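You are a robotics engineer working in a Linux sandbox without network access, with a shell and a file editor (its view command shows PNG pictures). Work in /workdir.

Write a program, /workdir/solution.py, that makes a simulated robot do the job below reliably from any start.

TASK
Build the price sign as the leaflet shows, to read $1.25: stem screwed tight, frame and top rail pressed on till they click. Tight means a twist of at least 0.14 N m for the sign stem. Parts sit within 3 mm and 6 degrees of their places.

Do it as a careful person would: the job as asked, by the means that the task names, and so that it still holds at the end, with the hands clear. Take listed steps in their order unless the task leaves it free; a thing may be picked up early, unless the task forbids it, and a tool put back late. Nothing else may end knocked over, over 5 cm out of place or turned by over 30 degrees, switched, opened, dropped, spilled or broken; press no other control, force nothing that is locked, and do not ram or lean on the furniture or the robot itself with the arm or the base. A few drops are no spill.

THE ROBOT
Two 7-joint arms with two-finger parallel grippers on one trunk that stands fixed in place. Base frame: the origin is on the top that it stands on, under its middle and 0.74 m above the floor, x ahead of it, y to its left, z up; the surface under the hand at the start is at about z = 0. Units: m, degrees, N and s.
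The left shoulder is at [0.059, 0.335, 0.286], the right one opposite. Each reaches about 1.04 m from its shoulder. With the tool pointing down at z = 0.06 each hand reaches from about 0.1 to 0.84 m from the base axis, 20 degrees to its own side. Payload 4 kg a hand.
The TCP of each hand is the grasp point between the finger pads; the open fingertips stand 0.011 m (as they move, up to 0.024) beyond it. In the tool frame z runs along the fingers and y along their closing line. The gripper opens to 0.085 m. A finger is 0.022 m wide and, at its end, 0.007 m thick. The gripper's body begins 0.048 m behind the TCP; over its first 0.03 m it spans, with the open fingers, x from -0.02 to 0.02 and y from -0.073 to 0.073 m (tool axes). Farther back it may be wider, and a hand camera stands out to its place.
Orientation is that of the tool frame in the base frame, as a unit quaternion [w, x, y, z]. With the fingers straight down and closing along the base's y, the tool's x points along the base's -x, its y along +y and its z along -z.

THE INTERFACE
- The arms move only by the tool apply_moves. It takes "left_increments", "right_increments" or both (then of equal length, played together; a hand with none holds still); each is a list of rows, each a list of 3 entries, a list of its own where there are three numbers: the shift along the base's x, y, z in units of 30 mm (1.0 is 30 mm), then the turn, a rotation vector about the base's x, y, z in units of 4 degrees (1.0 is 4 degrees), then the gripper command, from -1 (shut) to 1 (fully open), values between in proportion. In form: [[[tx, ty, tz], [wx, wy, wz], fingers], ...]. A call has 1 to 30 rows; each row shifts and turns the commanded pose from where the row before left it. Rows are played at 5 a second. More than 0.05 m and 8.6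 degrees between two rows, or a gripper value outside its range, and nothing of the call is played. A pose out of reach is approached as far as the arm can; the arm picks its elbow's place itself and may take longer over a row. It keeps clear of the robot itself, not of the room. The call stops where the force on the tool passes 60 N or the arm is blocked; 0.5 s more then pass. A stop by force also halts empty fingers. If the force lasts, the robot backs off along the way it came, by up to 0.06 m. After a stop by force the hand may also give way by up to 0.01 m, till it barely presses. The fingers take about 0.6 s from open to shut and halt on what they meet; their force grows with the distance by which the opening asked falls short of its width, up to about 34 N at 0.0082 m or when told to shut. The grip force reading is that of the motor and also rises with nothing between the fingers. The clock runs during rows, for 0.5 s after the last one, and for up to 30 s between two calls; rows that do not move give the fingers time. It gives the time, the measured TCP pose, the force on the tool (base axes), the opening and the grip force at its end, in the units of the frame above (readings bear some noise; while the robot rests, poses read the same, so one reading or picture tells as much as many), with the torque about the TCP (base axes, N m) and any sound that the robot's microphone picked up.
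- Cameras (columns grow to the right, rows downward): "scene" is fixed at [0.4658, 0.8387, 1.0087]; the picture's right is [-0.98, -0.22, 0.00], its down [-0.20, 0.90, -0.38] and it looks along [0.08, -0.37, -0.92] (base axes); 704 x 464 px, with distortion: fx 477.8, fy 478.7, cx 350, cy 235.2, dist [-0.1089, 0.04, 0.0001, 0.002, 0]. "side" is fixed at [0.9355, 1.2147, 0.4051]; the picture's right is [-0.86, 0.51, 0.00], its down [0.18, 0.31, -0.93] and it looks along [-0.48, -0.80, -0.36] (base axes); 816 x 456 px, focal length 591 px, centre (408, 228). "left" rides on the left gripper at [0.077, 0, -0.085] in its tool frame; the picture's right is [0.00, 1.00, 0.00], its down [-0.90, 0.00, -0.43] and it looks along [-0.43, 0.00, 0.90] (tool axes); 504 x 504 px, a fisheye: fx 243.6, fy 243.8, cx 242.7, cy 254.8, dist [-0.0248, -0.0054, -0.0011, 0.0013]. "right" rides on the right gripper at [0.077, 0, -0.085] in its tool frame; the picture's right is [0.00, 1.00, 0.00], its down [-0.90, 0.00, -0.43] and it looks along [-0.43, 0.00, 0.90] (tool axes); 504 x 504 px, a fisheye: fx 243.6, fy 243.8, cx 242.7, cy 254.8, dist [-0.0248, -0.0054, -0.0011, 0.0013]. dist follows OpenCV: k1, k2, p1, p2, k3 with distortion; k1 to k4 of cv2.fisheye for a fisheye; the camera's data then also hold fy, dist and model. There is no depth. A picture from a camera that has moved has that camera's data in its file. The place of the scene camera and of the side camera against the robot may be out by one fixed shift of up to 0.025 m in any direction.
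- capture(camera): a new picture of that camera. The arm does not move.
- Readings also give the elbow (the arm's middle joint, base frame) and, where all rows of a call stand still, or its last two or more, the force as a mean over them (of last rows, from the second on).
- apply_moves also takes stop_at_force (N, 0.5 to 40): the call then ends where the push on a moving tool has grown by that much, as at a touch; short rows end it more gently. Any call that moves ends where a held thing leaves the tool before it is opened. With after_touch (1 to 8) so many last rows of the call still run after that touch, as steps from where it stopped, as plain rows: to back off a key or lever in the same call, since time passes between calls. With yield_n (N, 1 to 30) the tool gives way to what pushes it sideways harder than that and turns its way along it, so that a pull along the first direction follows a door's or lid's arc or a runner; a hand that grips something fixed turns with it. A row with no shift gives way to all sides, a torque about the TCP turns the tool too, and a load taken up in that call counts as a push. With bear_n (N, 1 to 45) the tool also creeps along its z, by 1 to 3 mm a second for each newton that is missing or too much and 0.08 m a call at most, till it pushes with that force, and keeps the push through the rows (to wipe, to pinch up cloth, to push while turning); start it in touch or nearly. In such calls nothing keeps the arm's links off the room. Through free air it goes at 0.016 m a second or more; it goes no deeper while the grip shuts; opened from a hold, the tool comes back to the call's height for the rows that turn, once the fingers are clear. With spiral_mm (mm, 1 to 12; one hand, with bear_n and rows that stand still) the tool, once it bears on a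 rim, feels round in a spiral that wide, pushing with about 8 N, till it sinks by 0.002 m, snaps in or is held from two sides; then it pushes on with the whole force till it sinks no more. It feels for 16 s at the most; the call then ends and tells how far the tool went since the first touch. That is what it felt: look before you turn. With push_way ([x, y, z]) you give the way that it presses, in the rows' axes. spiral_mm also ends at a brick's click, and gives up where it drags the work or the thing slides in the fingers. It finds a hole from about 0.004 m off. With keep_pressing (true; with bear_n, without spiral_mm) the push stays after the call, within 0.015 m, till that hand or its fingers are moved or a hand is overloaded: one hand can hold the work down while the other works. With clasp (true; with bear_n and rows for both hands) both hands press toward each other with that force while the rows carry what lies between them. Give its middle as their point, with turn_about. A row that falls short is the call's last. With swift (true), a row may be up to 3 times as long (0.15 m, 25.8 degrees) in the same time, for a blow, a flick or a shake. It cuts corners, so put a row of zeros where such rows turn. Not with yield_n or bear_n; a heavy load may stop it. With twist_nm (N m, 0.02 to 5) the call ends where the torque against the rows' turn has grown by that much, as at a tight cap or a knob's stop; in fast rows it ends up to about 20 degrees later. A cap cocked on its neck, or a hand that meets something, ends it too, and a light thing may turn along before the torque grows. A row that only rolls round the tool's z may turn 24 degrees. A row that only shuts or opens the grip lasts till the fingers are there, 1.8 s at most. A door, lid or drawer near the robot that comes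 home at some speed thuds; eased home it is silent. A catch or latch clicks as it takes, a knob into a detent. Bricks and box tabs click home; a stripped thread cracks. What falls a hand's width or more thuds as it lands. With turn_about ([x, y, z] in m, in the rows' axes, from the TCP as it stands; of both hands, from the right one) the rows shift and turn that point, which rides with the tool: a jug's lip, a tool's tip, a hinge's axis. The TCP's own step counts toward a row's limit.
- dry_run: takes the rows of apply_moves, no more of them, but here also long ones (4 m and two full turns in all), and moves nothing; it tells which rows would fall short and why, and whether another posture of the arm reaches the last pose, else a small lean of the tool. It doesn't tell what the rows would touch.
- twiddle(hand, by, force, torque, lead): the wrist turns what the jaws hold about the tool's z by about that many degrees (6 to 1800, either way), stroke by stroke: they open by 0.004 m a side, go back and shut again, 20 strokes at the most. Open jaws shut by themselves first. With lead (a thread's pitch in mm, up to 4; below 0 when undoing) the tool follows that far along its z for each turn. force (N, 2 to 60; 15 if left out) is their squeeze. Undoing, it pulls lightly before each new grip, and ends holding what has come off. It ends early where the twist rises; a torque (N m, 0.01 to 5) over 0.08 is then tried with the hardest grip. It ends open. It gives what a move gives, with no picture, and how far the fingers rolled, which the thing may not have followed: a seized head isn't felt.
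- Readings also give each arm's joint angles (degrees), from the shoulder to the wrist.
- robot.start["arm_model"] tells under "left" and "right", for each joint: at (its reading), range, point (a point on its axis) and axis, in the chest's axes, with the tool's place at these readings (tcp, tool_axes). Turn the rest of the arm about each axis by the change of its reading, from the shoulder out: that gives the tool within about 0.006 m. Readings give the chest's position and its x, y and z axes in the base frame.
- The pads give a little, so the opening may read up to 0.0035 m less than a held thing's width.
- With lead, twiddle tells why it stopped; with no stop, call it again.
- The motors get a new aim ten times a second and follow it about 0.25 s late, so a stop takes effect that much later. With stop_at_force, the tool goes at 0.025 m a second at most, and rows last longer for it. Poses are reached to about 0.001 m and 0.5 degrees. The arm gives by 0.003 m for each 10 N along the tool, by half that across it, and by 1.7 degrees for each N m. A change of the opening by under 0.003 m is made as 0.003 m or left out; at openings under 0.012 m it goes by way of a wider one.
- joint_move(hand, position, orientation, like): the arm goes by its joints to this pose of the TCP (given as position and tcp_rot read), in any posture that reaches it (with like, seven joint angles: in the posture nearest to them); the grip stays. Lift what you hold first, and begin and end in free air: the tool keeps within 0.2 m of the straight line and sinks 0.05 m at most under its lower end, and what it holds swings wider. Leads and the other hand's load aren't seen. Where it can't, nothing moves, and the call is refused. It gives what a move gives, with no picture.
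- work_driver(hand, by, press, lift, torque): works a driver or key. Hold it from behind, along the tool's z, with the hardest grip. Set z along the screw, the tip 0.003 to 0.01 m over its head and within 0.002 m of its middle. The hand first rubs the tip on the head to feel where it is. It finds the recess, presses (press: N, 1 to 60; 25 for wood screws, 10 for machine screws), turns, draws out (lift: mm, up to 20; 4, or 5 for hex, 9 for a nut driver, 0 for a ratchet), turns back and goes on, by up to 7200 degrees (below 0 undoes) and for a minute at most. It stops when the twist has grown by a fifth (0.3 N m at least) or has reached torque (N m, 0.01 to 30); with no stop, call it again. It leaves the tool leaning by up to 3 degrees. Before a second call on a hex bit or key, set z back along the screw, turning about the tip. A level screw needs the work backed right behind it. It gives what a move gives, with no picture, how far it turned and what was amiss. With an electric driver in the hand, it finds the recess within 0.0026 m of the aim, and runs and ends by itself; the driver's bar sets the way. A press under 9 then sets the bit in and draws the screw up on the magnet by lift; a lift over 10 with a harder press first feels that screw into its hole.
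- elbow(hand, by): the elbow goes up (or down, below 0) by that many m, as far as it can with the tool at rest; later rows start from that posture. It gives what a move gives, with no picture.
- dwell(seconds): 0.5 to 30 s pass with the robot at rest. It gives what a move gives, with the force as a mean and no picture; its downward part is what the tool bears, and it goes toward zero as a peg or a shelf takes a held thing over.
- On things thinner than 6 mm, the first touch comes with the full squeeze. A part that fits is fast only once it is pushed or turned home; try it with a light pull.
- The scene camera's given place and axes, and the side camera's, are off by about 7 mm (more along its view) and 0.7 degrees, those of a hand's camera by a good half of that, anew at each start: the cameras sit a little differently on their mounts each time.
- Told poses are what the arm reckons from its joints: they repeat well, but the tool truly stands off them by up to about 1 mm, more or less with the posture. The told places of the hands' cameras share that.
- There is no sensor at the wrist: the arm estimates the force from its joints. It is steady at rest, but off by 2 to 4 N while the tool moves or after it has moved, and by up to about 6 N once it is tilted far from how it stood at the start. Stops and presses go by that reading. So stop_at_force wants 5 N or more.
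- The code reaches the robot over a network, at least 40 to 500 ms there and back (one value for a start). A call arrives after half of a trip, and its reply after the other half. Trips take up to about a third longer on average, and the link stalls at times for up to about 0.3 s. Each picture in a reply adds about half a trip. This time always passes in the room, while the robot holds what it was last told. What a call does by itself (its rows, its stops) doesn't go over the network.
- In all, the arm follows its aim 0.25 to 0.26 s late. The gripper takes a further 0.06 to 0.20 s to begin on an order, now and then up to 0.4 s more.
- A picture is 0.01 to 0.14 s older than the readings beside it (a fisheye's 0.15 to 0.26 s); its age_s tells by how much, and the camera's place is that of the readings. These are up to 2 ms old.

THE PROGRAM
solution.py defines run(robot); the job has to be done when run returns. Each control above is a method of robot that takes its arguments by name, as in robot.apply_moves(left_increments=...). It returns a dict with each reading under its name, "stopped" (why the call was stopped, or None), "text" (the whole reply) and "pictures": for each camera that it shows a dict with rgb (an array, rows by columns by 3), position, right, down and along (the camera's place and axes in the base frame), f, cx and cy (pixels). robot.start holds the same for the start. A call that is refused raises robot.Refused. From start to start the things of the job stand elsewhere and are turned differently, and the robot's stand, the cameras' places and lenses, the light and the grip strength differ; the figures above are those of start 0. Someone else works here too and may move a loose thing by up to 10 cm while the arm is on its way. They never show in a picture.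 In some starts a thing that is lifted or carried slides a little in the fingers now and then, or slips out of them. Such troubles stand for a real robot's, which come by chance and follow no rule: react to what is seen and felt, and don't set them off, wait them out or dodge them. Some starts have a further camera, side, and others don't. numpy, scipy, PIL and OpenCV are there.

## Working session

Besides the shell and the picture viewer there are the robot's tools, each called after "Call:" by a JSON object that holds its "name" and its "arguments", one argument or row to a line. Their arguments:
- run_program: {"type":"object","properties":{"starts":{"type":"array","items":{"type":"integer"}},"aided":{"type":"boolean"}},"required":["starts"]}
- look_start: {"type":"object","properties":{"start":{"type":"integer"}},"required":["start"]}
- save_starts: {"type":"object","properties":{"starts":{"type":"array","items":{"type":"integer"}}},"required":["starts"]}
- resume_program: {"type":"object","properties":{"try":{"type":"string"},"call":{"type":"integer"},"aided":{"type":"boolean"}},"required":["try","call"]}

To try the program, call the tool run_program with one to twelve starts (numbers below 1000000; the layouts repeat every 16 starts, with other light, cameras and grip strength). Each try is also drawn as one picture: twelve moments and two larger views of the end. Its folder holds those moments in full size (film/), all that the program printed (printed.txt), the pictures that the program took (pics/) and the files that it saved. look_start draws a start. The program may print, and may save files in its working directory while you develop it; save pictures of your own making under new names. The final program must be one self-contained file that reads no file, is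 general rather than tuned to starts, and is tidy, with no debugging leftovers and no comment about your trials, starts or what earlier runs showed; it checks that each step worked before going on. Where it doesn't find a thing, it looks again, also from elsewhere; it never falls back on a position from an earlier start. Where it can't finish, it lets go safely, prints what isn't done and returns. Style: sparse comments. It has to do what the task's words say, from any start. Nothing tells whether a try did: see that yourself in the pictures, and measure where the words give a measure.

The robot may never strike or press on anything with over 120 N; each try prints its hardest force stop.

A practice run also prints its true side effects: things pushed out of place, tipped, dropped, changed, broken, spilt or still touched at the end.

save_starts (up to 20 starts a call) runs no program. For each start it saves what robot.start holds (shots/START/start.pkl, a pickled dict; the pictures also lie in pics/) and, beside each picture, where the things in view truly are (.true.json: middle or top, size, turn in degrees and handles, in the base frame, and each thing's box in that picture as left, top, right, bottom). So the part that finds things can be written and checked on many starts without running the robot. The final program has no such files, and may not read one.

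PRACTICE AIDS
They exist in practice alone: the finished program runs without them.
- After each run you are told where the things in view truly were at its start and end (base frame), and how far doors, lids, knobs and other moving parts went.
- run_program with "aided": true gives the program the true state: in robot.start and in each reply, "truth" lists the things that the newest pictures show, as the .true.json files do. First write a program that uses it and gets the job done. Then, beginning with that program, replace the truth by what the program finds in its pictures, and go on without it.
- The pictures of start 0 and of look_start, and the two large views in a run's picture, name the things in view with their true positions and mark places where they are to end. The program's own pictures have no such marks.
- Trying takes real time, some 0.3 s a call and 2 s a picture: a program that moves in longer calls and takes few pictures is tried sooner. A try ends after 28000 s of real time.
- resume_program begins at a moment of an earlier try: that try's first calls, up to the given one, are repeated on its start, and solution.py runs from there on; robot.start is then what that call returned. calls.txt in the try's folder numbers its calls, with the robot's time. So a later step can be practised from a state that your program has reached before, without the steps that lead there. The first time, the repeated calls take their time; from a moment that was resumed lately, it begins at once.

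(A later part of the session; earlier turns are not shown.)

```bash
cd /workdir && cat src/g_handling.py src/h_job.py
```

```text
# ---------------------------------------------------------------- handling parts

LETTING_GO = 0.009
SPOTS = apply(BENCH, [(x, y, 0) for x in np.arange(-0.33, 0.2, 0.04) for y in np.arange(-0.17, 0.06, 0.04)])
MISSES = np.array([(0, 0, 0), (0, 1.3, 0), (1.5, 0, 0), (-1.5, 0, 0), (0, -1.3, 0)]) * MM
MEETINGS = np.array(list(itertools.product((0.36, 0.44, 0.52), (0.14, 0.26, 0.38), (0.2, 0.28))))


def cheapest(options, rough, extra):
    """The least cost and its option; the slow `extra` is worked out only while it can matter."""
    best, least = None, np.inf
    for k in np.argsort(rough)[:400]:
        if rough[k] + 0.1 >= least:
            break
        cost = rough[k] + extra(options[k])
        if cost < least:
            best, least = options[k], cost
    return least, best


def scattered(shape, attitudes, places, along=(1, 1, 1)):
    """Every attitude with the shape's middle at every place."""
    centres = attitudes[:, :3, :3] @ shape.centre + attitudes[:, :3, 3]
    return moved(attitudes, (places[:, None] - centres) * along).reshape(-1, 4, 4)


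@functools.lru_cache(None)
def apart(a, b):
    """Whether two hands can have these grips on one thing at a time."""
    return angle(a.T[:3, 2], b.T[:3, 2]) > 65 and all(
        gripper(a.T @ shift(z=-i), a.opening).clearance(gripper(b.T @ shift(z=-j), b.opening), 0.005) > 0.0025
        for i, j in ((0, 0), (0.025, 0), (0, 0.025)))


class Handler(Cell):
    """Picks parts up, changes the grip on them and sets them in."""

    def crowding(self, T, opening, thing):
        """A cost for the want of room on the way to T along the fingers."""
        cost, bodies = 0.0, [gripper(T @ shift(z=-back), opening) for back in (0, 0.015, 0.04)]
        for obstacle in [*SURROUNDINGS, *self.standing([thing])]:
            room = min(body.clearance(obstacle, 0.012) for body in bodies)
            if room < -0.2 * MM:
                return np.inf
            cost += 0.6 * (1 - room / 0.012) ** 3
        return cost

    def picking(self, thing, grip):
        T = thing.T @ grip.T
        cost = grip.cost + self.left.reach(T)
        return cost + self.crowding(T, grip.opening, thing) if cost < np.inf else cost

    def placing(self, thing, grip, seat, homes):
        """The cost of setting a thing at the best of its homes on the seat with that grip, and that home."""
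        places, costs = zip(*homes)
        return cheapest(places, self.left.reach(seat.T @ np.array(places) @ grip.T) + costs,
                        lambda home: self.crowding(seat.T @ home @ grip.T, grip.width + LETTING_GO, thing))

    def direct_grip(self, thing, seat, homes):
        """The best grip that both takes the thing from where it is and sets it in, or None."""
        def extra(grip):
            cost = self.crowding(thing.T @ grip.T, grip.opening, thing)
            return cost + self.placing(thing, grip, seat, homes)[0] if cost < np.inf else cost

        return cheapest(thing.kind.grips, [g.cost + self.left.reach(thing.T @ g.T) for g in thing.kind.grips], extra)[1]

    def laying(self, thing, grip, onward=()):
        """The cost of laying a thing on the best free spot, where one of the onward grips can take it, and its pose."""
        def above_bench(rest, g):
            return gripper(rest @ g.T, g.opening).heights[0] > -1.5 * MM

        def extra(T):
            if min(Body(thing.shape, T).clearance(o) for o in self.standing([thing])) < 0.02 \
                    or apply(inv(BENCH) @ T, thing.shape.corners)[:, 1].max() > 0.1:
                return np.inf
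            return sum(self.crowding(moved(T, UP * 1.5 * MM) @ g.T, g.opening, thing) for g in [grip, *again[:1]])

        found = [(np.inf, None)]
        for rest in thing.kind.rests:
            again = sorted((g for g in onward if above_bench(rest, g)), key=onward.get) if onward else []
            if above_bench(rest, grip) and (again or not onward):
                poses = scattered(thing.shape, pose(R=rot(np.arange(0, 360, 15)[:, None] * UP)) @ rest, SPOTS, (1, 1, 0))
                rough = sum(self.left.reach(poses @ g.T) for g in [grip, *again[:1]])
                found.append(cheapest(poses, rough + np.linalg.norm(poses[:, :3, 3] - thing.T[:3, 3], axis=1), extra))
        return min(found, key=lambda f: f[0])

    def meeting(self, thing, left, right):
        """The cost of the best pose of a thing in the air for both hands to have these grips on it, and that pose."""
        poses = scattered(thing.shape, pose(R=Rotation.random(900, random_state=0).as_matrix()), MEETINGS)
        poses = poses[(poses @ left.T)[:, 1, 2] < (poses @ right.T)[:, 1, 2] - 0.8]
        return cheapest(poses, self.left.reach(poses @ left.T) + self.right.reach(poses @ right.T),
                        lambda T: 5 * sum(self.crowding(moved(T, -UP * 0.03) @ g.T, OPEN, thing) for g in (left, right)))

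    def relay(self, thing, first, onward):
        """The cost of the best way from the left hand's grip, by one of the right hand's, to an onward grip."""
        options = [(g, last) for g in thing.kind.grips if apart(first, g) for last in onward if apart(g, last)]
        return cheapest(options, [g.cost + onward[last] for g, last in options],
                        lambda way: self.meeting(thing, first, way[0])[0] + self.meeting(thing, way[1], way[0])[0])

    def shut_on(self, hand, thing, grip):
        """Shuts the fingers on a thing, which they turn and shift till it lies flat between them."""
        hand.fingers(0)
        note("grip", thing, hand.width / MM, *difference(thing.T @ grip.T, hand.T))  #DEV
        if not -4.5 * MM < hand.width - grip.width < 2.5 * MM:
            hand.fingers(grip.opening)
            hand.line(hand.aim @ shift(z=-HOVER))
            raise Trouble(f"the fingers missed the {thing.name}")
        hand.load, hand.grip = thing, grip
        hand.hold = inv(nudged(grip.T, difference(thing.T @ grip.T, hand.T) * (1, 0, 1, 0, 1, 0)))

    def come_to(self, thing, grip):
        """Brings the open fingers round a thing, with a last look at it on the way."""
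        hand = self.left
        hand.fingers(grip.opening)
        hand.travel(thing.T @ grip.T @ shift(z=-HOVER))
        self.follow(thing.root, [hand.look()])
        hand.line(thing.T @ grip.T @ shift(z=0.01 - HOVER))
        goal = thing.T @ grip.T @ shift(z=0.5 * MM)
        if hand.feel(goal, 10) > 3 * MM and hand.feel(goal, 10) > 3 * MM:
            hand.line(hand.aim @ shift(z=-0.05))
            raise Trouble(f"something is in the way of the fingers at the {thing.name}")

    def pick(self, thing, grip):
        hand = self.left
        self.come_to(thing, grip)
        self.shut_on(hand, thing, grip)
        thing.seat, thing.askew = None, False
        hand.line(moved(hand.aim, UP * 0.02), 0.004)
        hand.line(moved(hand.aim, UP * 0.045))

    def lay(self, T):
        """Lays the left hand's load on the bench."""
        hand, thing = self.left, self.left.load
        hand.travel(moved(T, UP * 0.05) @ inv(hand.hold))
        self.check_hold(hand, hand.look())
        goal = T @ inv(hand.hold)
        hand.line(moved(goal, UP * 0.008))
        hand.feel(moved(goal, -UP * 2 * MM))
        self.release(hand)
        thing.T = T

    def meet(self, thing, guest, grip):
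        """Brings the other hand before the held thing, ready for that grip, and returns its view of it."""
        host = self.other(guest)
        T = self.meeting(thing, *[grip if hand is guest else host.grip for hand in self.hands])[1]
        if T is None:
            raise Trouble(f"the hands can't meet at the {thing.name}")
        guest.fingers(grip.opening)
        if np.linalg.norm(guest.aim[:3, 3] - host.aim[:3, 3]) < 0.2:
            guest.travel(guest.waiting)
        host.travel(T @ host.grip.T)
        guest.travel(T @ grip.T @ shift(z=-HOVER))
        view = guest.look()
        free = Free([thing], (2, 0.5, 3, 0.3, 3, 0.3), host.T @ shift(z=0.012))
        matched = share(fit([thing], [view], [free], [gripper(host.T, host.width)], (12, 8, 5, 3, 2))[thing])
        note("meet", thing, matched, *free.value)  #DEV
        if matched < 0.4:
            free.set(0)
        return view

    def show(self, thing):
        """Shows the faces of the held thing to the right hand's camera till it is read."""
        hand = self.left
        facing = [Grip(pose(thing.shape.centre + s * Y * 0.1, axes(-s * Y, x)) @ turn(y=25) @ shift(-0.04), 0, OPEN, 0)
                  for s in (1, -1) for x in (X, -X, UP, -UP)]
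        for side in sorted((facing[:4], facing[4:]), key=lambda side: side[0].T[:3, 2] @ hand.grip.T[:3, 2]):
            grip = min(side, key=lambda g: self.meeting(thing, hand.grip, g)[0] if apart(hand.grip, g) else np.inf)
            view = self.meet(thing, self.right, grip)
            before = thing.T
            self.read(thing, [view])
            change = inv(before) @ thing.T
            hand.hold, hand.grip = hand.hold @ change, hand.grip.at(inv(change) @ hand.grip.T)
            if thing.way_known:
                return
        raise Trouble(f"the {thing.name} can't be read")

    def hand_over(self, thing, taker, grip):
        giver = self.other(taker)
        self.meet(thing, taker, grip)
        goal = thing.T @ grip.T
        taker.line(goal @ shift(z=0.02 - HOVER))
        if taker.feel(goal, 10) > 3 * MM:
            taker.line(taker.aim @ shift(z=-0.05))
            raise Trouble(f"the {taker.name} hand can't get at the {thing.name}")
        self.shut_on(taker, thing, grip)
        giver.load = None
        giver.fingers(giver.grip.opening)
        giver.line(giver.aim @ shift(z=-HOVER))

    def take(self, thing, seat, homes):
        """Picks a thing up; where no grip from there will set it in, it is first laid somewhere handier."""
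        self.inspect(thing)
        grip = thing.way_known and self.direct_grip(thing, seat, homes)
        if grip:
            return self.pick(thing, grip)
        onward = self.setting_grips(thing, seat, homes)
        options = sorted((cost, k) for k, g in enumerate(thing.kind.grips) if (cost := self.picking(thing, g)) < np.inf)
        options = [thing.kind.grips[k] for _, k in options[:8]]
        for grip in options if thing.way_known and onward else ():
            T = self.laying(thing, grip, onward)[1]
            if T is not None:
                self.pick(thing, grip)
                return self.lay(T)
        for grip in options:
            if self.relay(thing, grip, onward)[1]:
                return self.pick(thing, grip)
        raise Trouble(f"the {thing.name} can't be gripped where it is")

    def setting_grips(self, thing, seat, homes):
        return {g: cost for g in thing.kind.grips if (cost := g.cost + self.placing(thing, g, seat, homes)[0]) < np.inf}

    def fetch(self, thing, seat, homes):
        """Gets a thing into the left hand so that it can be set on the seat. Returns the home to aim for."""
        for _ in range(5):
            if not self.holder(thing):
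                self.take(thing, seat, homes)
            elif not thing.way_known:
                self.show(thing)
            elif self.right.load:
                onward = self.setting_grips(thing, seat, homes)
                options = [g for g in onward if apart(self.right.grip, g)]
                grip = cheapest(options, [onward[g] for g in options], lambda g: self.meeting(thing, g, self.right.grip)[0])[1]
                if grip is None:
                    break
                self.hand_over(thing, self.left, grip)
            elif (home := self.placing(thing, self.left.grip, seat, homes)[1]) is not None:
                self.park()
                return home
            elif way := self.relay(thing, self.left.grip, self.setting_grips(thing, seat, homes))[1]:
                self.hand_over(thing, self.right, way[0])
            else:
                break
        raise Trouble(f"no grip on the {thing.name} will set it in")

    def park(self):
        if gap(self.right.aim, self.right.waiting)[0] > 0.01:
            self.right.travel(self.right.waiting)

    def lower(self, seat, home, entry, enough, spiral=None, post=0):
        """Lowers the load, which meets the seat `entry` above its home, till it is within `enough` of that.

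        With a post on one side along the seat's x, the load keeps clear of its top and then slides down along it.
        """
        hand, thing, toward = self.left, self.left.load, post * MM * X

        def over(height, aside=0):
            return seat.T @ pose(UP * height + aside) @ home @ inv(hand.hold)

        def height():
            return (inv(seat.T) @ thing.T - home)[2, 3]

        def sight():
            view = hand.look()
            self.check_hold(hand, view)
            self.follow(seat.root, [view])

        if seat.lost:
            raise Trouble(f"the {seat.name} is not to be seen")
        top = max(t.heights[1] for t in self.group(seat.root))
        clear = max(top + 0.008 - Body(thing.shape, seat.T @ home).heights[0], entry + 0.025)
        hand.travel(over(clear, -4 * toward))
        for miss in MISSES[:2 if spiral else None]:
            sight()
            hand.line(over(clear, -4 * toward))
            if hand.feel(over(entry + 0.015, -4 * toward)) < 3 * MM:
                sight()
                hand.line(over(entry + 0.009, miss), gain=0.7)
                hand.line(over(entry + 0.004, miss + toward), gain=0.7)
                note("aim", thing, *difference(seat.T @ shift(z=entry + 0.004) @ home, thing.T))  #DEV
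                hand.feel(over(-MM, miss / 2), 6, over(max(entry - 0.006, 0), miss + toward))
                note("felt", thing, *difference(seat.T @ home, thing.T))  #DEV
                if height() > enough and spiral:
                    hand.press(8, spiral_mm=spiral)
                    note("spiralled", thing, *difference(seat.T @ home, thing.T))  #DEV
                if height() < enough:
                    self.follow(seat.root, [hand.look()])
                    return
            hand.line(moved(hand.aim, UP * (clear - height())), 0.006)
        raise Trouble(f"the {thing.name} does not go in")

    def release(self, hand, seat=None, home=None):
        thing, hand.load = hand.load, None
        if seat:
            thing.seat, thing.T, thing.fallen = seat, seat.T @ home, False
        hand.fingers(hand.grip.width + LETTING_GO)
        hand.line(hand.aim @ shift(z=-0.03), 0.008)
        hand.line(hand.aim @ shift(z=-0.03))

    def put_down(self, hand):
        """Gets rid of the load on a free spot, as gently as the grip allows."""
        thing = hand.load
        T = self.laying(thing, hand.grip)[1] if hand is self.left else None
        if T is not None:
            return self.lay(T)
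        attitudes = pose(R=rot(np.arange(0, 360, 15)[:, None] * UP)) @ thing.T
        poses = scattered(thing.shape, attitudes, SPOTS + UP * 0.1) @ inv(hand.hold)
        T = cheapest(poses, hand.reach(poses), lambda T: 100 * (0.03 - min(
            body.clearance(o) for body in hand.bodies(moved(T, -UP * hand.lowest(T))) for o in self.standing())))[1]
        if T is not None:
            hand.travel(T)
        hand.feel(moved(hand.aim, -UP * hand.lowest(hand.aim)))
        self.release(hand)
        thing.lose()

    def recover(self):
        """Draws the hands back and finds out afresh where everything is."""
        for hand in self.hands:
            hand.unload()
            if not hand.load and hand.clearance(hand.aim) < 0.005:
                hand.fingers(max(hand.opening, hand.width + LETTING_GO * (hand.width > 0.002)))
                hand.feel(hand.aim @ shift(z=-0.04), 15)
        self.park()
        self.survey()


# ---------------------------------------------------------------- the job

TIGHT = 0.2
RAIL_RESTING = shift(z=4.5 * MM) @ RAIL_HOME
STEM_HOMES = [(turn(z=a) @ STEM_ON_STUD, 0) for a in range(0, 360, 15)]
RAIL_HOMES = [(RAIL_RESTING @ turn(z=a), 0) for a in (0, 180)]
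FLASH_HOMES = [(FLASH_HOME @ turn(z=a), 0) for a in (0, 180)]
STEM_TURNING = [g for a in range(0, 180, 15) for g in grips(0, 24, 45, direction(a), -UP, (0, 0, 24))]
RAIL_PRESSING = grips(0, 0, 0, Y, -UP, (0, 0, 22), (0, 10, -10))


def tile_homes(label):
    """A tile's place in the frame and, for grips that don't fit in there, the place to let it slide in from."""
    home = TILE_HOMES[PRICE.index(label)]
    return [(home, 0), (shift(z=28 * MM) @ home, 3)]


class Assembly(Handler):
    """The leaflet's steps. Each goes on from wherever an earlier attempt at it left off."""

    def find_parts(self):
        if not self.surveys:
            place_camera_by_fingers([View(self.robot.start["pictures"]["right"], self.right.width, self.right.mount)])
            self.park()
            self.survey()
        missing = [t.name for t in self.things if t.lost and t.root is t and t is not self.leaflet]
        if missing:
            raise Trouble(f"not found: {', '.join(missing)}")

    def examine(self, thing, within):
        """Looks at the sign and makes sure that a part sits where it is thought to."""
        front = (self.frame.T if self.frame.root is self.foot else FACING)[:3, 1]
        views = self.look_at(thing, (heading(-front), 28), distance=0.2)
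        self.follow(self.foot, views)
        home = thing.T
        matched = self.adjust(thing, views, (2, 0, 4, 0, 2, 0))
        (off, turned), thing.T = gap(home, thing.T), home
        if thing.shape in (TILE, RAIL):
            self.read(thing, views)
        if matched < 0.3 or off > within or turned > 4 or thing.T[2, 2] < 0:
            thing.lose()
            raise Trouble(f"the {thing.name} does not sit as it should")

    def fit_stem(self):
        hand, stem = self.left, self.stem
        if stem.seat is not self.foot:
            home = self.fetch(stem, self.foot, STEM_HOMES)
            self.lower(self.foot, home, 7 * MM, 2.5 * MM, 4)
            self.release(hand, self.foot, home)
            self.examine(stem, 8 * MM)
        self.come_to(stem, min(STEM_TURNING, key=lambda g: self.picking(stem, g)))
        level = hand.aim
        for _ in range(6):
            reply = hand.call("twiddle", hand=hand.name, by=720, force=15, torque=TIGHT, lead=1.25)
            note("twiddle", stem, reply["stopped"], reply.get("fingers rolled"))  #DEV
            if "twist" in (reply["stopped"] or "") and abs(reply.get("fingers rolled", 0)) < 30:
                break
        hand.opening = hand.width
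        hand.call("elbow", hand=hand.name, by=0.3)
        hand.line(moved(level, -UP * 0.008))
        hand.fingers(0)
        hand.tare, untwisted = hand.reading("force")[2], hand.reading("moment")[2]
        twist = hand.press(10, [hand.aim @ turn(z=2 * max(k, 0)) for k in range(-2, 11)])["left_moment"][2] - untwisted
        note("twist", stem, twist)  #DEV
        hand.fingers(0.045)
        hand.line(moved(hand.aim, UP * HOVER))
        if twist < TIGHT:
            raise Trouble("the stem is not tight")
        stem.T = moved(stem.T, UP * (STEM_HOME - stem.T)[2, 3])

    def sign_yaw(self):
        """The frame's home: facing the bench's front, or as near to that as leaves room for the later steps."""
        frame, before = self.frame, self.frame.T
        homes = [inv(self.foot.T) @ pose(self.foot.T[:3, 3]) @ FACING @ turn(z=a) @ FRAME_HOME for a in (0, 15, -15, 30, -30)]
        rail = Body(RAIL, before)
        later = [(t, frame, tile_homes(t.label)[:1]) for t in self.tiles if t.label in PRICE]
        later.append((self.flash, rail, FLASH_HOMES))
        snags = []
        for home in homes:
            frame.T = self.foot.T @ home
            rail.T = frame.T @ RAIL_HOME
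            snags.append(sum(self.direct_grip(*step) is None for step in later)
                         + all(abs(g.T[2, 2]) > 0.5 for g in self.setting_grips(self.rail, frame, RAIL_HOMES)))
            if not snags[-1]:
                break
        frame.T = before
        note("snags", frame, *snags)  #DEV
        return [(home, 10 * n + k) for k, (home, n) in enumerate(zip(homes, snags + [2] * len(homes)))]

    def fit_frame(self):
        hand, frame = self.left, self.frame
        home = self.fetch(frame, self.foot, self.sign_yaw())
        self.lower(self.foot, home, 17 * MM, 8 * MM, 4)
        self.click()
        self.release(hand, self.foot, home)
        self.examine(frame, 2 * MM)

    def click(self):
        for force in (28, 42):
            reply = self.left.press(force)
            note("press", self.frame, reply.get("heard"), reply["left_position"][2] / MM)  #DEV
            if reply.get("heard"):
                return True
        return False

    def read_tiles(self):
        block = self.numeral_block
        for turned in (0, 180):
            views = self.look_at(block, (heading(-block.T[:3, 1]) + turned, 52), distance=0.26)
            self.follow(block, views)
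            for tile in self.tiles:
                if not tile.way_known:
                    self.read(tile, views)
            if set(PRICE) <= {t.label for t in self.tiles}:
                return
        raise Trouble("the tiles of the price can't be told from the others")

    def fit_tile(self, label):
        tile, homes = next(t for t in self.tiles if t.label == label), tile_homes(label)
        if tile.seat is not self.frame:
            home = self.fetch(tile, self.frame, homes)
            self.lower(self.frame, home, 74 * MM - home[2, 3], 8 * MM, post=int(home[0, 3] / 0.06))
            self.release(self.left, self.frame, homes[0][0])
        self.examine(tile, 3 * MM)

    def fit_rail(self):
        hand, rail = self.left, self.rail
        if rail.seat is not self.frame:
            home = self.fetch(rail, self.frame, RAIL_HOMES)
            self.lower(self.frame, home, 5.5 * MM, 2.5 * MM, 3)
            self.release(hand, self.frame, home)
            self.examine(rail, 5 * MM)
        grip = min(RAIL_PRESSING, key=lambda g: self.picking(rail, g))
        hand.fingers(0)
        hand.travel(moved(rail.T @ grip.T, UP * 0.045))
        self.follow(self.foot, [hand.look()])
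        hand.line(moved(rail.T @ grip.T, UP * 0.008))
        hand.feel(moved(rail.T @ grip.T, -UP * 0.006))
        note("touch", rail, *difference(rail.T @ grip.T, hand.T))  #DEV
        for force in (20, 30, 42):
            reply = hand.press(force)
            note("press", rail, reply.get("heard"), *difference(rail.T @ grip.T, hand.T))  #DEV
        hand.line(moved(hand.aim, UP * 0.04))
        rail.T = moved(rail.T, UP * (self.frame.T @ RAIL_HOME - rail.T)[2, 3])
        self.examine(rail, 2 * MM)

    def fit_flash(self):
        if self.flash.seat is not self.rail:
            home = self.fetch(self.flash, self.rail, FLASH_HOMES)
            self.lower(self.rail, home, 12 * MM, 4 * MM, 3)
            self.release(self.left, self.rail, home)
        self.examine(self.flash, 3 * MM)

    def attempt(self, step, *arguments):
        for tries in range(5):
            try:
                if tries:
                    self.recover()
                step(*arguments)
                return True
            except Trouble as trouble:
                print(f"Trouble: {trouble}")
                note("TROUBLE", self.foot, trouble)  #DEV
        return False

    def build(self):
        """Goes through the steps. Returns those that are not done."""
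        steps = {"find the parts": (self.find_parts,), "read the tiles": (self.read_tiles,),
                 "screw the stem on": (self.fit_stem,), "press the frame on": (self.fit_frame,),
                 **{f"put tile {label} in": (self.fit_tile, label) for label in PRICE},
                 "press the rail on": (self.fit_rail,), "put the flash in": (self.fit_flash,)}
        for name in list(steps):
            if not self.attempt(*steps[name]):
                break
            del steps[name]
        return list(steps)


def run(robot):
    job = Assembly(robot)
    undone = job.build()
    for hand in job.hands:
        try:
            if hand.load:
                job.put_down(hand)
            hand.travel(hand.waiting)
        except Trouble as trouble:
            print(f"Trouble: {trouble}")
    print("Not done: " + "; ".join(undone) if undone else "The sign is built.")
```

```bash
cd /workdir && cat src/c_vision.py src/d_search.py
```

```text
# ---------------------------------------------------------------- pictures

BENCH_RGB = np.array([128.0, 97.0, 65.0])


def ramp(v, zero, one):
    return np.clip((v - zero) / (one - zero), 0, 1)


def sample(image, uv):
    flat = uv.reshape(-1, 2).astype(np.float32)
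    flat = np.vstack([flat, np.zeros((-len(flat) % 1024, 2), np.float32)]).reshape(-1, 1024, 2)
    out = cv2.remap(image, flat[..., 0], flat[..., 1], cv2.INTER_LINEAR)
    return out.reshape(-1, *image.shape[2:])[:uv[..., 0].size].reshape(*uv.shape[:-1], *image.shape[2:])


class Mount:
    """How a hand camera truly sits, against its told place, and the bench's colour in it."""

    def __init__(self):
        self.T, self.gain = np.eye(4), np.ones(3)


class View:
    """One picture of a hand camera."""

    def __init__(self, picture, width, mount):
        self.data, self.mount = picture, mount
        u, _, v = np.linalg.svd(np.c_[picture["right"], picture["down"], picture["along"]])
        self.told = pose(picture["position"], u @ v)
        self.tool = self.told @ inv(CAMERA)
        self.gripper, self.load = gripper(self.tool, width, False), None
        self.rgb = picture["rgb"].astype(np.float32)
        self.rgb *= self._white_balance().astype(np.float32)
        self.masks = {}

    @property
    def T(self):
        return self.told @ self.mount.T

    def project(self, points, T=None):
        q = apply(inv(self.T if T is None else T), points)
        d = self.data
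        r = np.hypot(q[..., 0], q[..., 1]) + 1e-12
        a = np.arctan2(r, q[..., 2])
        bent = np.where(a < 1.4, a * np.polyval([*d["dist"][3::-1], 1], a * a), 9.0) / r
        return np.stack([d["f"] * q[..., 0] * bent + d["cx"], d["fy"] * q[..., 1] * bent + d["cy"]], -1)

    def rays(self, uv):
        d = self.data
        xy = (np.asarray(uv, float) - (d["cx"], d["cy"])) / (d["f"], d["fy"])
        a = r = np.linalg.norm(xy, axis=-1, keepdims=True) + 1e-9
        for _ in range(5):
            a = r / np.polyval([*d["dist"][3::-1], 1], a * a)
        return np.concatenate([xy / r * np.sin(a), np.cos(a)], -1) @ self.T[:3, :3].T

    def on_level(self, uv, z):
        rays = self.rays(uv)
        return self.T[:3, 3] + rays * (z - self.T[2, 3]) / np.minimum(rays[..., 2:], -1e-3)

    def inside(self, uv, margin=4):
        h, w = self.rgb.shape[:2]
        d = self.data
        return ((np.hypot(uv[..., 0] - d["cx"], uv[..., 1] - d["cy"]) < 1.06 * d["f"] - margin)
                & (uv > margin).all(-1) & (uv < (w - 1 - margin, h - 1 - margin)).all(-1))

    def sees(self, points, blockers=()):
        """Which points are in the picture with nothing in front of them."""
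        eye = self.T[:3, 3]
        rays, far = unit(points - eye), np.linalg.norm(points - eye, axis=1)
        seen = self.inside(self.project(points)) & (self.gripper.entry(eye, rays, 1.5 * MM) > far - 3 * MM)
        for body in blockers:
            seen &= body.entry(eye, rays, 0.3 * MM) > far - 2 * MM
        return seen

    def _white_balance(self):
        u, v = np.meshgrid(np.linspace(0.35, 0.85, 40), np.linspace(0.25, 0.75, 40))
        uv = self.project(np.stack([u, v, 0 * u], -1).reshape(-1, 3))
        c = sample(self.rgb, uv[self.inside(uv, 25)]) + 1 if self.inside(uv, 25).any() else np.ones((1, 3))
        c = c[(c[:, 0] > 1.15 * c[:, 1]) & (c[:, 0] < 1.6 * c[:, 1]) & (c[:, 1] > 1.15 * c[:, 2])
              & (c[:, 1] < 2.0 * c[:, 2]) & (c[:, 0] > 60)]
        if len(c) > 150:
            c = c[c[:, 1] < 1.25 * np.quantile(c[:, 1], 0.35)]
            self.mount.gain = BENCH_RGB / np.median(c, axis=0)
        return self.mount.gain

    def mask(self, colour):
        """How much each pixel looks like that colour, from 0 to 1."""
        if colour not in self.masks:
            r, g, b = cv2.GaussianBlur(self.rgb, (0, 0), 0.6).transpose(2, 0, 1)
            light, warm = (r + g + b) / 3, (r - b) / (r + b + 20)
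            red, yellow = (r - g) / (r + g + 20), (g - b) / (g + b + 20)
            self.masks[colour] = {
                "black": lambda: ramp(np.abs(r - b), 36, 16) * ramp(light, 150, 110) * ramp(g - r, 22, 10),
                "steel": lambda: ramp(warm, 0.24, 0.12) * ramp(light, 45, 75) * ramp(g - r, 22, 10),
                "shiny": lambda: ramp(warm, 0.24, 0.12) * ramp(light, 70, 130),
                "white": lambda: ramp(np.abs(warm), 0.16, 0.09) * ramp(light, 110, 140) * ramp(g - r, 22, 10),
                "wood": lambda: ramp(light, 105, 140) * ramp(warm, 0.1, 0.16) * ramp(yellow, 0.4, 0.28)
                * ramp(red, 0.22, 0.16),
                "tile": lambda: np.maximum(ramp(yellow, 0.24, 0.5) * ramp(red, 0.22, 0.14) * ramp(red, -0.12, -0.05),
                                           ramp(red, 0.25, 0.48)),
                "orange": lambda: ramp(red, 0.16, 0.3) * ramp(red, 0.58, 0.48),
                "green": lambda: cv2.morphologyEx(ramp(red, 0.02, -0.12) * ramp(yellow, 0.02, 0.08), cv2.MORPH_CLOSE,
                                                  np.ones((9, 9))),
            }[colour]().astype(np.float32)
        return self.masks[colour]


# ---------------------------------------------------------------- fitting parts to pictures

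def outline(body, view, blockers=()):
    """The visible points of a body's outline: own places, colours, pixels and outward normals."""
    s, R, eye = body.shape, body.T[:3, :3], view.T[:3, 3]
    sight = s.points - apply(inv(body.T), eye)
    pick = np.flatnonzero((sight * s.side_a).sum(1) * (sight * s.side_b).sum(1) < 0)
    others = [b for b in [*blockers, view.load] if b and b is not body]
    pick = pick[view.sees(apply(body.T, s.points[pick]), others)]
    out = unit(np.cross(s.along[pick], sight[pick]))
    out *= np.sign((out * (s.side_a[pick] + s.side_b[pick])).sum(1))[:, None]
    points, out, far = apply(body.T, s.points[pick]), out @ R.T, np.linalg.norm(sight[pick], axis=1)
    keep = body.entry(eye, unit(points - eye), -0.2 * MM) > far - 1.5 * MM
    beside = unit(points + out * far[:, None] * 0.008 - eye)
    for colour in set(s.colours[pick]):
        for other in [body, *others]:
            which = np.flatnonzero(keep & (s.colours[pick] == colour))
            keep[which] = np.isinf(other.entry(eye, beside[which], colour=colour))
    pick, points, out = pick[keep], points[keep], out[keep]
    uv = view.project(points)
    normal = unit(view.project(points + s.along[pick] @ R.T * 1e-4) - uv)[:, ::-1] * (1, -1)
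    normal *= np.sign(((view.project(points + out * 1e-4) - uv) * normal).sum(1))[:, None]
    return s.points[pick], s.colours[pick], uv, normal


def find_edges(view, colours, uv, normal, reach):
    """Offsets (px) along the normals to where each colour ends, and how clear each is."""
    steps = np.arange(-reach - 2, reach + 2.01, 0.5)
    side = normal[:, ::-1] * (1, -1)
    lines = uv[:, None, None] + normal[:, None, None] * steps[:, None, None] + side[:, None, None] * [[-1], [0], [1]]
    member = np.zeros(lines.shape[:2])
    for colour in set(colours):
        member[colours == colour] = sample(view.mask(colour), lines[colours == colour]).mean(2)
    drop, contrast = ((a[:, :-8] + a[:, 1:-7] - a[:, 7:-1] - a[:, 8:]) / 2 for a in (member, sample(view.rgb, lines).mean(2)))
    contrast = np.where((colours == "black")[:, None], -contrast.sum(2) / 1.7, np.linalg.norm(contrast, axis=2))
    glossy = np.isin(colours, ("black", "steel"))[:, None]  # these mirror the bench, so plain contrast counts too
    drop = np.maximum(drop, glossy * 0.55 * contrast / (np.abs(contrast) + 14))
    best = (drop * np.exp(-0.5 * (steps[4:-4] / reach) ** 2)).argmax(1)
    clear, offset = drop[np.arange(len(uv)), best], steps[4:-4][best]
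    fine = np.arange(-2, 2.01, 0.5)
    for _ in range(2):
        line = (uv[:, None, None] + normal[:, None, None] * (offset[:, None] + fine)[..., None, None]
                + side[:, None, None] * [[-1], [0], [1]])
        c = sample(view.rgb, line).mean(2)
        step = c[:, :2].mean(1) - c[:, -2:].mean(1)
        slope = np.maximum(((c[:, :-1] - c[:, 1:]) * step[:, None]).sum(2), 0) ** 2 + 1e-6
        offset = offset + slope @ (fine[1:] - 0.25) / slope.sum(1)
    return offset, ramp(clear, 0.2, 0.6) * ramp(np.linalg.norm(step, axis=1), 12, 45)


class Free:
    """A pose to be fitted: how far (mm, degrees) it may stray, in the axes of `about`."""

    def __init__(self, owners, spread, about=None):
        self.owners, self.starts, self.spread = owners, [o.T for o in owners], np.array(spread, float)
        self.about = about if about is not None else pose(owners[0].centre)
        self.axes = np.flatnonzero(self.spread)
        self.value = np.zeros(len(self.axes))

    def set(self, value):
        d = np.zeros(6)
        d[self.axes] = value
        for owner, start in zip(self.owners, self.starts):
            owner.T = nudged(self.about, d) @ inv(self.about) @ start


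def fit(bodies, views, frees, blockers=(), reaches=(6, 4, 2.5, 2)):
    """Moves the free poses till the outlines lie on the edges. Returns which points of each body match."""
    slots = np.cumsum([0] + [len(f.axes) for f in frees])
    spread = np.concatenate([f.spread[f.axes] for f in frees])
    value = np.concatenate([f.value for f in frees])
    for reach in reaches:
        pairs = []
        for body, view in itertools.product(bodies, views):
            points, colours, uv, normal = outline(body, view, [*bodies, *blockers])
            if len(points) > 3:
                offset, clear = find_edges(view, colours, uv, normal, reach)
                pixels = MM * view.data["f"] / np.linalg.norm(body.centre - view.T[:3, 3])
                pairs.append((body, view, points, uv + offset[:, None] * normal, normal, clear, pixels))
        if not pairs:
            return dict.fromkeys(bodies, [])
        clear = np.concatenate([p[5] * min(1, p[6] / 1.5) for p in pairs])

        def errors(owners=None, base=None):
            return [((v.project(apply(b.T, pts)) - at) * n).sum(1)
                    if owners is None or b in owners or v.mount in owners else base[i]
                    for i, (b, v, pts, at, n, _, _) in enumerate(pairs)]

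        base = errors()
        now, slopes = np.concatenate(base), []
        for f in frees:
            for k in range(len(f.axes)):
                f.set(f.value + 0.01 * np.eye(len(f.axes))[k])
                slopes.append((np.concatenate(errors(f.owners, base)) - now) / 0.01)
            f.set(f.value)
        blur = np.repeat(np.eye(len(pairs)), [len(e) for e in base], axis=0)  # an outline may look a little fat or thin
        J, prior = np.c_[np.array(slopes).T, blur], np.r_[spread, np.full(len(pairs), 0.6)] ** -2
        step = np.zeros(len(prior))
        for scale in (reach, reach / 2, reach / 3, reach / 4, reach / 4):
            weight = clear / (1 + ((now + J @ step) / scale) ** 2) ** 2
            H = J.T @ (J * weight[:, None]) + np.diag(prior)
            step = -np.linalg.solve(H, J.T @ (weight * now) + np.pad(value, (0, len(pairs))) * prior)
        value = value + step[:len(value)]
        for f, a, b in zip(frees, slots, slots[1:]):
            f.value, f.doubt = value[a:b], np.sqrt(np.diag(np.linalg.inv(H)))[a:b]
            f.set(f.value)
    hits = [(p[0], (np.abs(e) < max(1, 0.6 * p[6])) & (p[5] > 0.25)) for p, e in zip(pairs, errors())]
    return {body: [hit for b, own in hits if b is body for hit in own] for body in bodies}


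def share(*matches, unseen=0.0):
    """The share of the points that match, leaning toward `unseen` where few are in view."""
    return (sum(map(np.sum, matches)) + 8 * unseen) / (sum(map(len, matches)) + 8)


# ---------------------------------------------------------------- finding parts

def place_camera_by_fingers(views):
    """Shifts a camera's mount till the inner edges of the open pads lie where the pictures show them."""
    t = np.linspace(0, 1, 10)[:, None]
    edges = [((-8, y, 10.8) + t * (17, 0, 0), X, UP) for y in (-42.6, 42.6)]
    edges += [((-10.4, y, 8) + t * (0, 0, -30), UP, -X) for y in (-42.6, 42.6)]
    points, along, out = (np.vstack([np.broadcast_to(e[k], (10, 3)) for e in edges]) for k in range(3))
    mount = views[0].mount

    def pixels(at):
        return views[0].project(at * MM, CAMERA @ mount.T)

    shifts = np.array(list(itertools.product(np.arange(-11, 12), repeat=3)))
    inner, outer = pixels(points + shifts[:, None] - 2 * out), pixels(points + shifts[:, None] + 2 * out)
    best = shifts[sum(sample(v.mask("black"), inner) - sample(v.mask("black"), outer) for v in views).sum(1).argmax()]
    for reach in (5, 3, 2, 2):
        uv = pixels(points + best)
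        normal = unit(pixels(points + best + along) - uv)[:, ::-1] * (1, -1)
        normal *= np.sign(dot(pixels(points + best + out) - uv, normal))[:, None]
        J = np.tile(np.array([dot(pixels(points + best + d) - uv, normal) for d in np.eye(3)]).T, (len(views), 1))
        offset, clear = np.hstack([find_edges(v, np.array(["black"] * len(uv)), uv, normal, reach) for v in views])
        weight = clear / (1 + (2 * offset / reach) ** 2) ** 2
        best = best + np.linalg.solve(J.T @ (J * weight[:, None]) + 0.02 * np.eye(3), J.T @ (weight * offset))
    mount.T = inv(CAMERA) @ shift(*-best * MM) @ CAMERA @ mount.T


class Cloud:
    """How much the views agree that each cell of a box holds a colour."""

    def __init__(self, views, colour, blockers, frame, low, high, step):
        self.origin, self.step = frame @ shift(*low), step
        size = np.ceil((np.subtract(high, low)) / step).astype(int) + 1
        self.cells = apply(self.origin, np.indices(size).reshape(3, -1).T * step).astype(np.float32)
        total, count = np.zeros((2, len(self.cells)), np.float32)
        for view in views:
            eye, (h, w) = view.T[:3, 3], view.rgb.shape[:2]
            grid = np.indices((h // 3, w // 3))[::-1].reshape(2, -1).T * 3.0
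            rays = view.rays(grid)
            depth = np.where(view.inside(grid) & np.isinf(view.gripper.entry(eye, rays, 2 * MM)), 9.0, 0.0)
            for body in filter(None, [*blockers, view.load]):
                depth = np.minimum(depth, body.entry(eye, rays) + 1.5 * step)
                if colour == body.shape.colour or body.shape is LEAFLET:
                    depth[body.entry(eye, rays, 2 * MM) < np.inf] = 0
            uv = view.project(self.cells)
            depth = cv2.erode(depth.reshape(h // 3, w // 3).astype(np.float32), np.ones((2, 2)))
            seen = sample(depth, np.round(uv / 3)) > np.linalg.norm(self.cells - eye, axis=1)
            total += seen * sample(view.mask(colour), uv)
            count += seen
        self.values = np.pad(((total / np.maximum(count + 0.3, 2)) ** 2).reshape(size), 1)

    def at(self, poses, points):
        T = (inv(self.origin) @ poses).astype(np.float32)
        index = (T[:, :3, :3] @ points.T.astype(np.float32) + T[:, :3, 3:]) / self.step + 1.5
        return self.values[tuple(np.clip(index[:, k].astype(int), 0, n - 1) for k, n in enumerate(self.values.shape))]

    def score(self, shape, poses):
        inner, outer = probes(shape, self.step)
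        sunk = np.maximum(0, -(poses[:, 2, :3] @ inner.T + poses[:, 2, 3:]).min(1) - MM)
        return self.at(poses, inner).mean(1) - self.at(poses, outer).mean(1) - 30 * sunk


@functools.lru_cache(None)
def probes(shape, step):
    """Points in the coloured bulk of a shape, and in the air round it."""
    rng = np.random.default_rng(0)
    solids = [s for s in shape.solids if s.colour == shape.colour]
    faces = np.vstack([rng.dirichlet(np.full(len(s.corners), 2 / len(s.corners)), int(2 + 2e5 * s.radius ** 2)) @ s.corners
                       for s in solids])
    margin = 4 * step * (shape.high - shape.low > 2 * MM)
    air = rng.uniform(shape.low - margin, shape.high + margin, (20000, 3))
    distance = np.min([s.distance(air) for s in shape.solids], axis=0)
    return rng.permutation(faces)[:70], air[(distance > 1.5 * step) & (distance < 3 * step)][:110]


def merged(bodies):
    """The bodies as one shape in the first one's axes, led by the colour that is easiest to find."""
    if bodies[0].shape is LEAFLET:
        return LEAFLET_FOOTPRINT
    solids = [Solid(apply(inv(bodies[0].T) @ b.T, s.corners) / MM, s.colour) for b in bodies for s in b.shape.solids]
    shape = Shape(sorted(solids, key=lambda s: s.colour in (None, "wood")), 50)
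    lead = np.vstack([s.corners for s in solids if s.colour == shape.colour])
    shape.centre = (lead.min(0) + lead.max(0)) / 2
    return shape


def search(shape, cloud, attitudes, tumbled=False, yaws=(0, 360), count=3):
    """The likeliest poses of a shape in a cloud, from these attitudes and heights or tumbled any way."""
    rng = np.random.default_rng(0)
    inner = probes(shape, cloud.step)[0]
    values = cloud.values[1:-1, 1:-1, 1:-1].ravel().astype(float) ** 3
    if values.max() < 0.02:
        return []
    n = 24000
    T = pose(R=rot(rng.uniform(*yaws, (n, 1)) * UP)) @ np.array(attitudes)[rng.integers(len(attitudes), size=n)]
    spread = np.array([1, 1, tumbled, tumbled, tumbled, 1], float)
    if tumbled:
        T = pose(R=Rotation.random(n, random_state=0).as_matrix())
    anchors = (T[:, :3, :3] @ inner[rng.integers(len(inner), size=n), :, None])[..., 0] + T[:, :3, 3]
    T = moved(T, (cloud.cells[rng.choice(len(values), n, p=values / values.sum())] - anchors) * spread[:3])
    for keep, reach in ((150, 3), (80, 2), (50, 1.5), (40, 1), (30, 0.7), (30, 0.5), (count, 0)):
        scores, best = cloud.score(shape, T), []
        centres = T[:, :3, :3] @ shape.centre + T[:, :3, 3]
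        while len(best) < keep and scores.max() > 0.05:
            k = scores.argmax()
            best.append(T[k])
            near = np.flatnonzero(np.linalg.norm(centres - centres[k], axis=1) < (2 if reach else 4) * cloud.step)
            alike = np.abs((T[near, :3, :3] * T[k, :3, :3]).sum(1)).min(1) > (0.97 if reach else 0.9)
            scores[near[alike]] = 0
        if not reach or not best:
            return best
        d = rng.normal(size=(len(best), 40, 6)) * spread * reach * cloud.step * np.repeat([1, 57 / shape.radius], 3)
        d[:, 0] = 0
        T, d = np.repeat(best, 40, axis=0), d.reshape(-1, 6)
        centres = T[:, :3, :3] @ shape.centre + T[:, :3, 3]
        T = pose(centres + d[:, :3], rot(d[:, 3:])) @ pose(-centres) @ T


def likeness(view, T, xs, y, zs, pattern, smear, channel):
    """How well the picture of a part's front face agrees with a pattern of ink, from -1 to 1."""
    points = np.stack(np.broadcast_arrays(xs[None], y, zs[:, None]), -1).reshape(-1, 3)
    if angle(view.T[:3, 3] - apply(T, points.mean(0) * MM), -T[:3, 1]) > 72:
        return 0.0
    seen = view.sees(apply(T, points * MM))
    if seen.mean() < 0.6:
        return 0.0
    slips = np.array([(a, 0, b) for a in (-1, 0, 1) for b in (-1, 0, 1)]) * 1.2
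    ink = sample(view.rgb[..., channel], view.project(apply(T, (points[seen] + slips[:, None, None] + smear[:, None]) * MM))).mean(1)
    return max(np.corrcoef(a, pattern.ravel()[seen])[0, 1] for a in ink)


def read_tile(view, T):
    """How well each glyph matches a tile at that pose."""
    smear = np.array([(a, 0, b) for a in (-0.7, 0.7) for b in (-0.7, 0.7)])
    return {name: likeness(view, T, np.arange(-15, 16, 2.5), -2, np.arange(60, 14, -3), ink if name == "$" else -ink, smear, 1)
            for name, ink in GLYPHS.items()}


def read_rail(view, T):
    """How well the gaps between the words match a rail that stands right way up at that pose."""
    smear = np.array([(a, 0, b) for a in (-0.7, 0.7) for b in range(-5, 6)])
    xs = np.arange(-50, 51, 2.0)
    ink = -np.exp(-0.5 * ((xs[:, None] - RAIL_GAPS) / 2) ** 2).sum(1)
    return max(likeness(view, T @ side, xs, -8, np.array([11]), ink, smear, 0) for side in (turn(), turn(z=180)))
```

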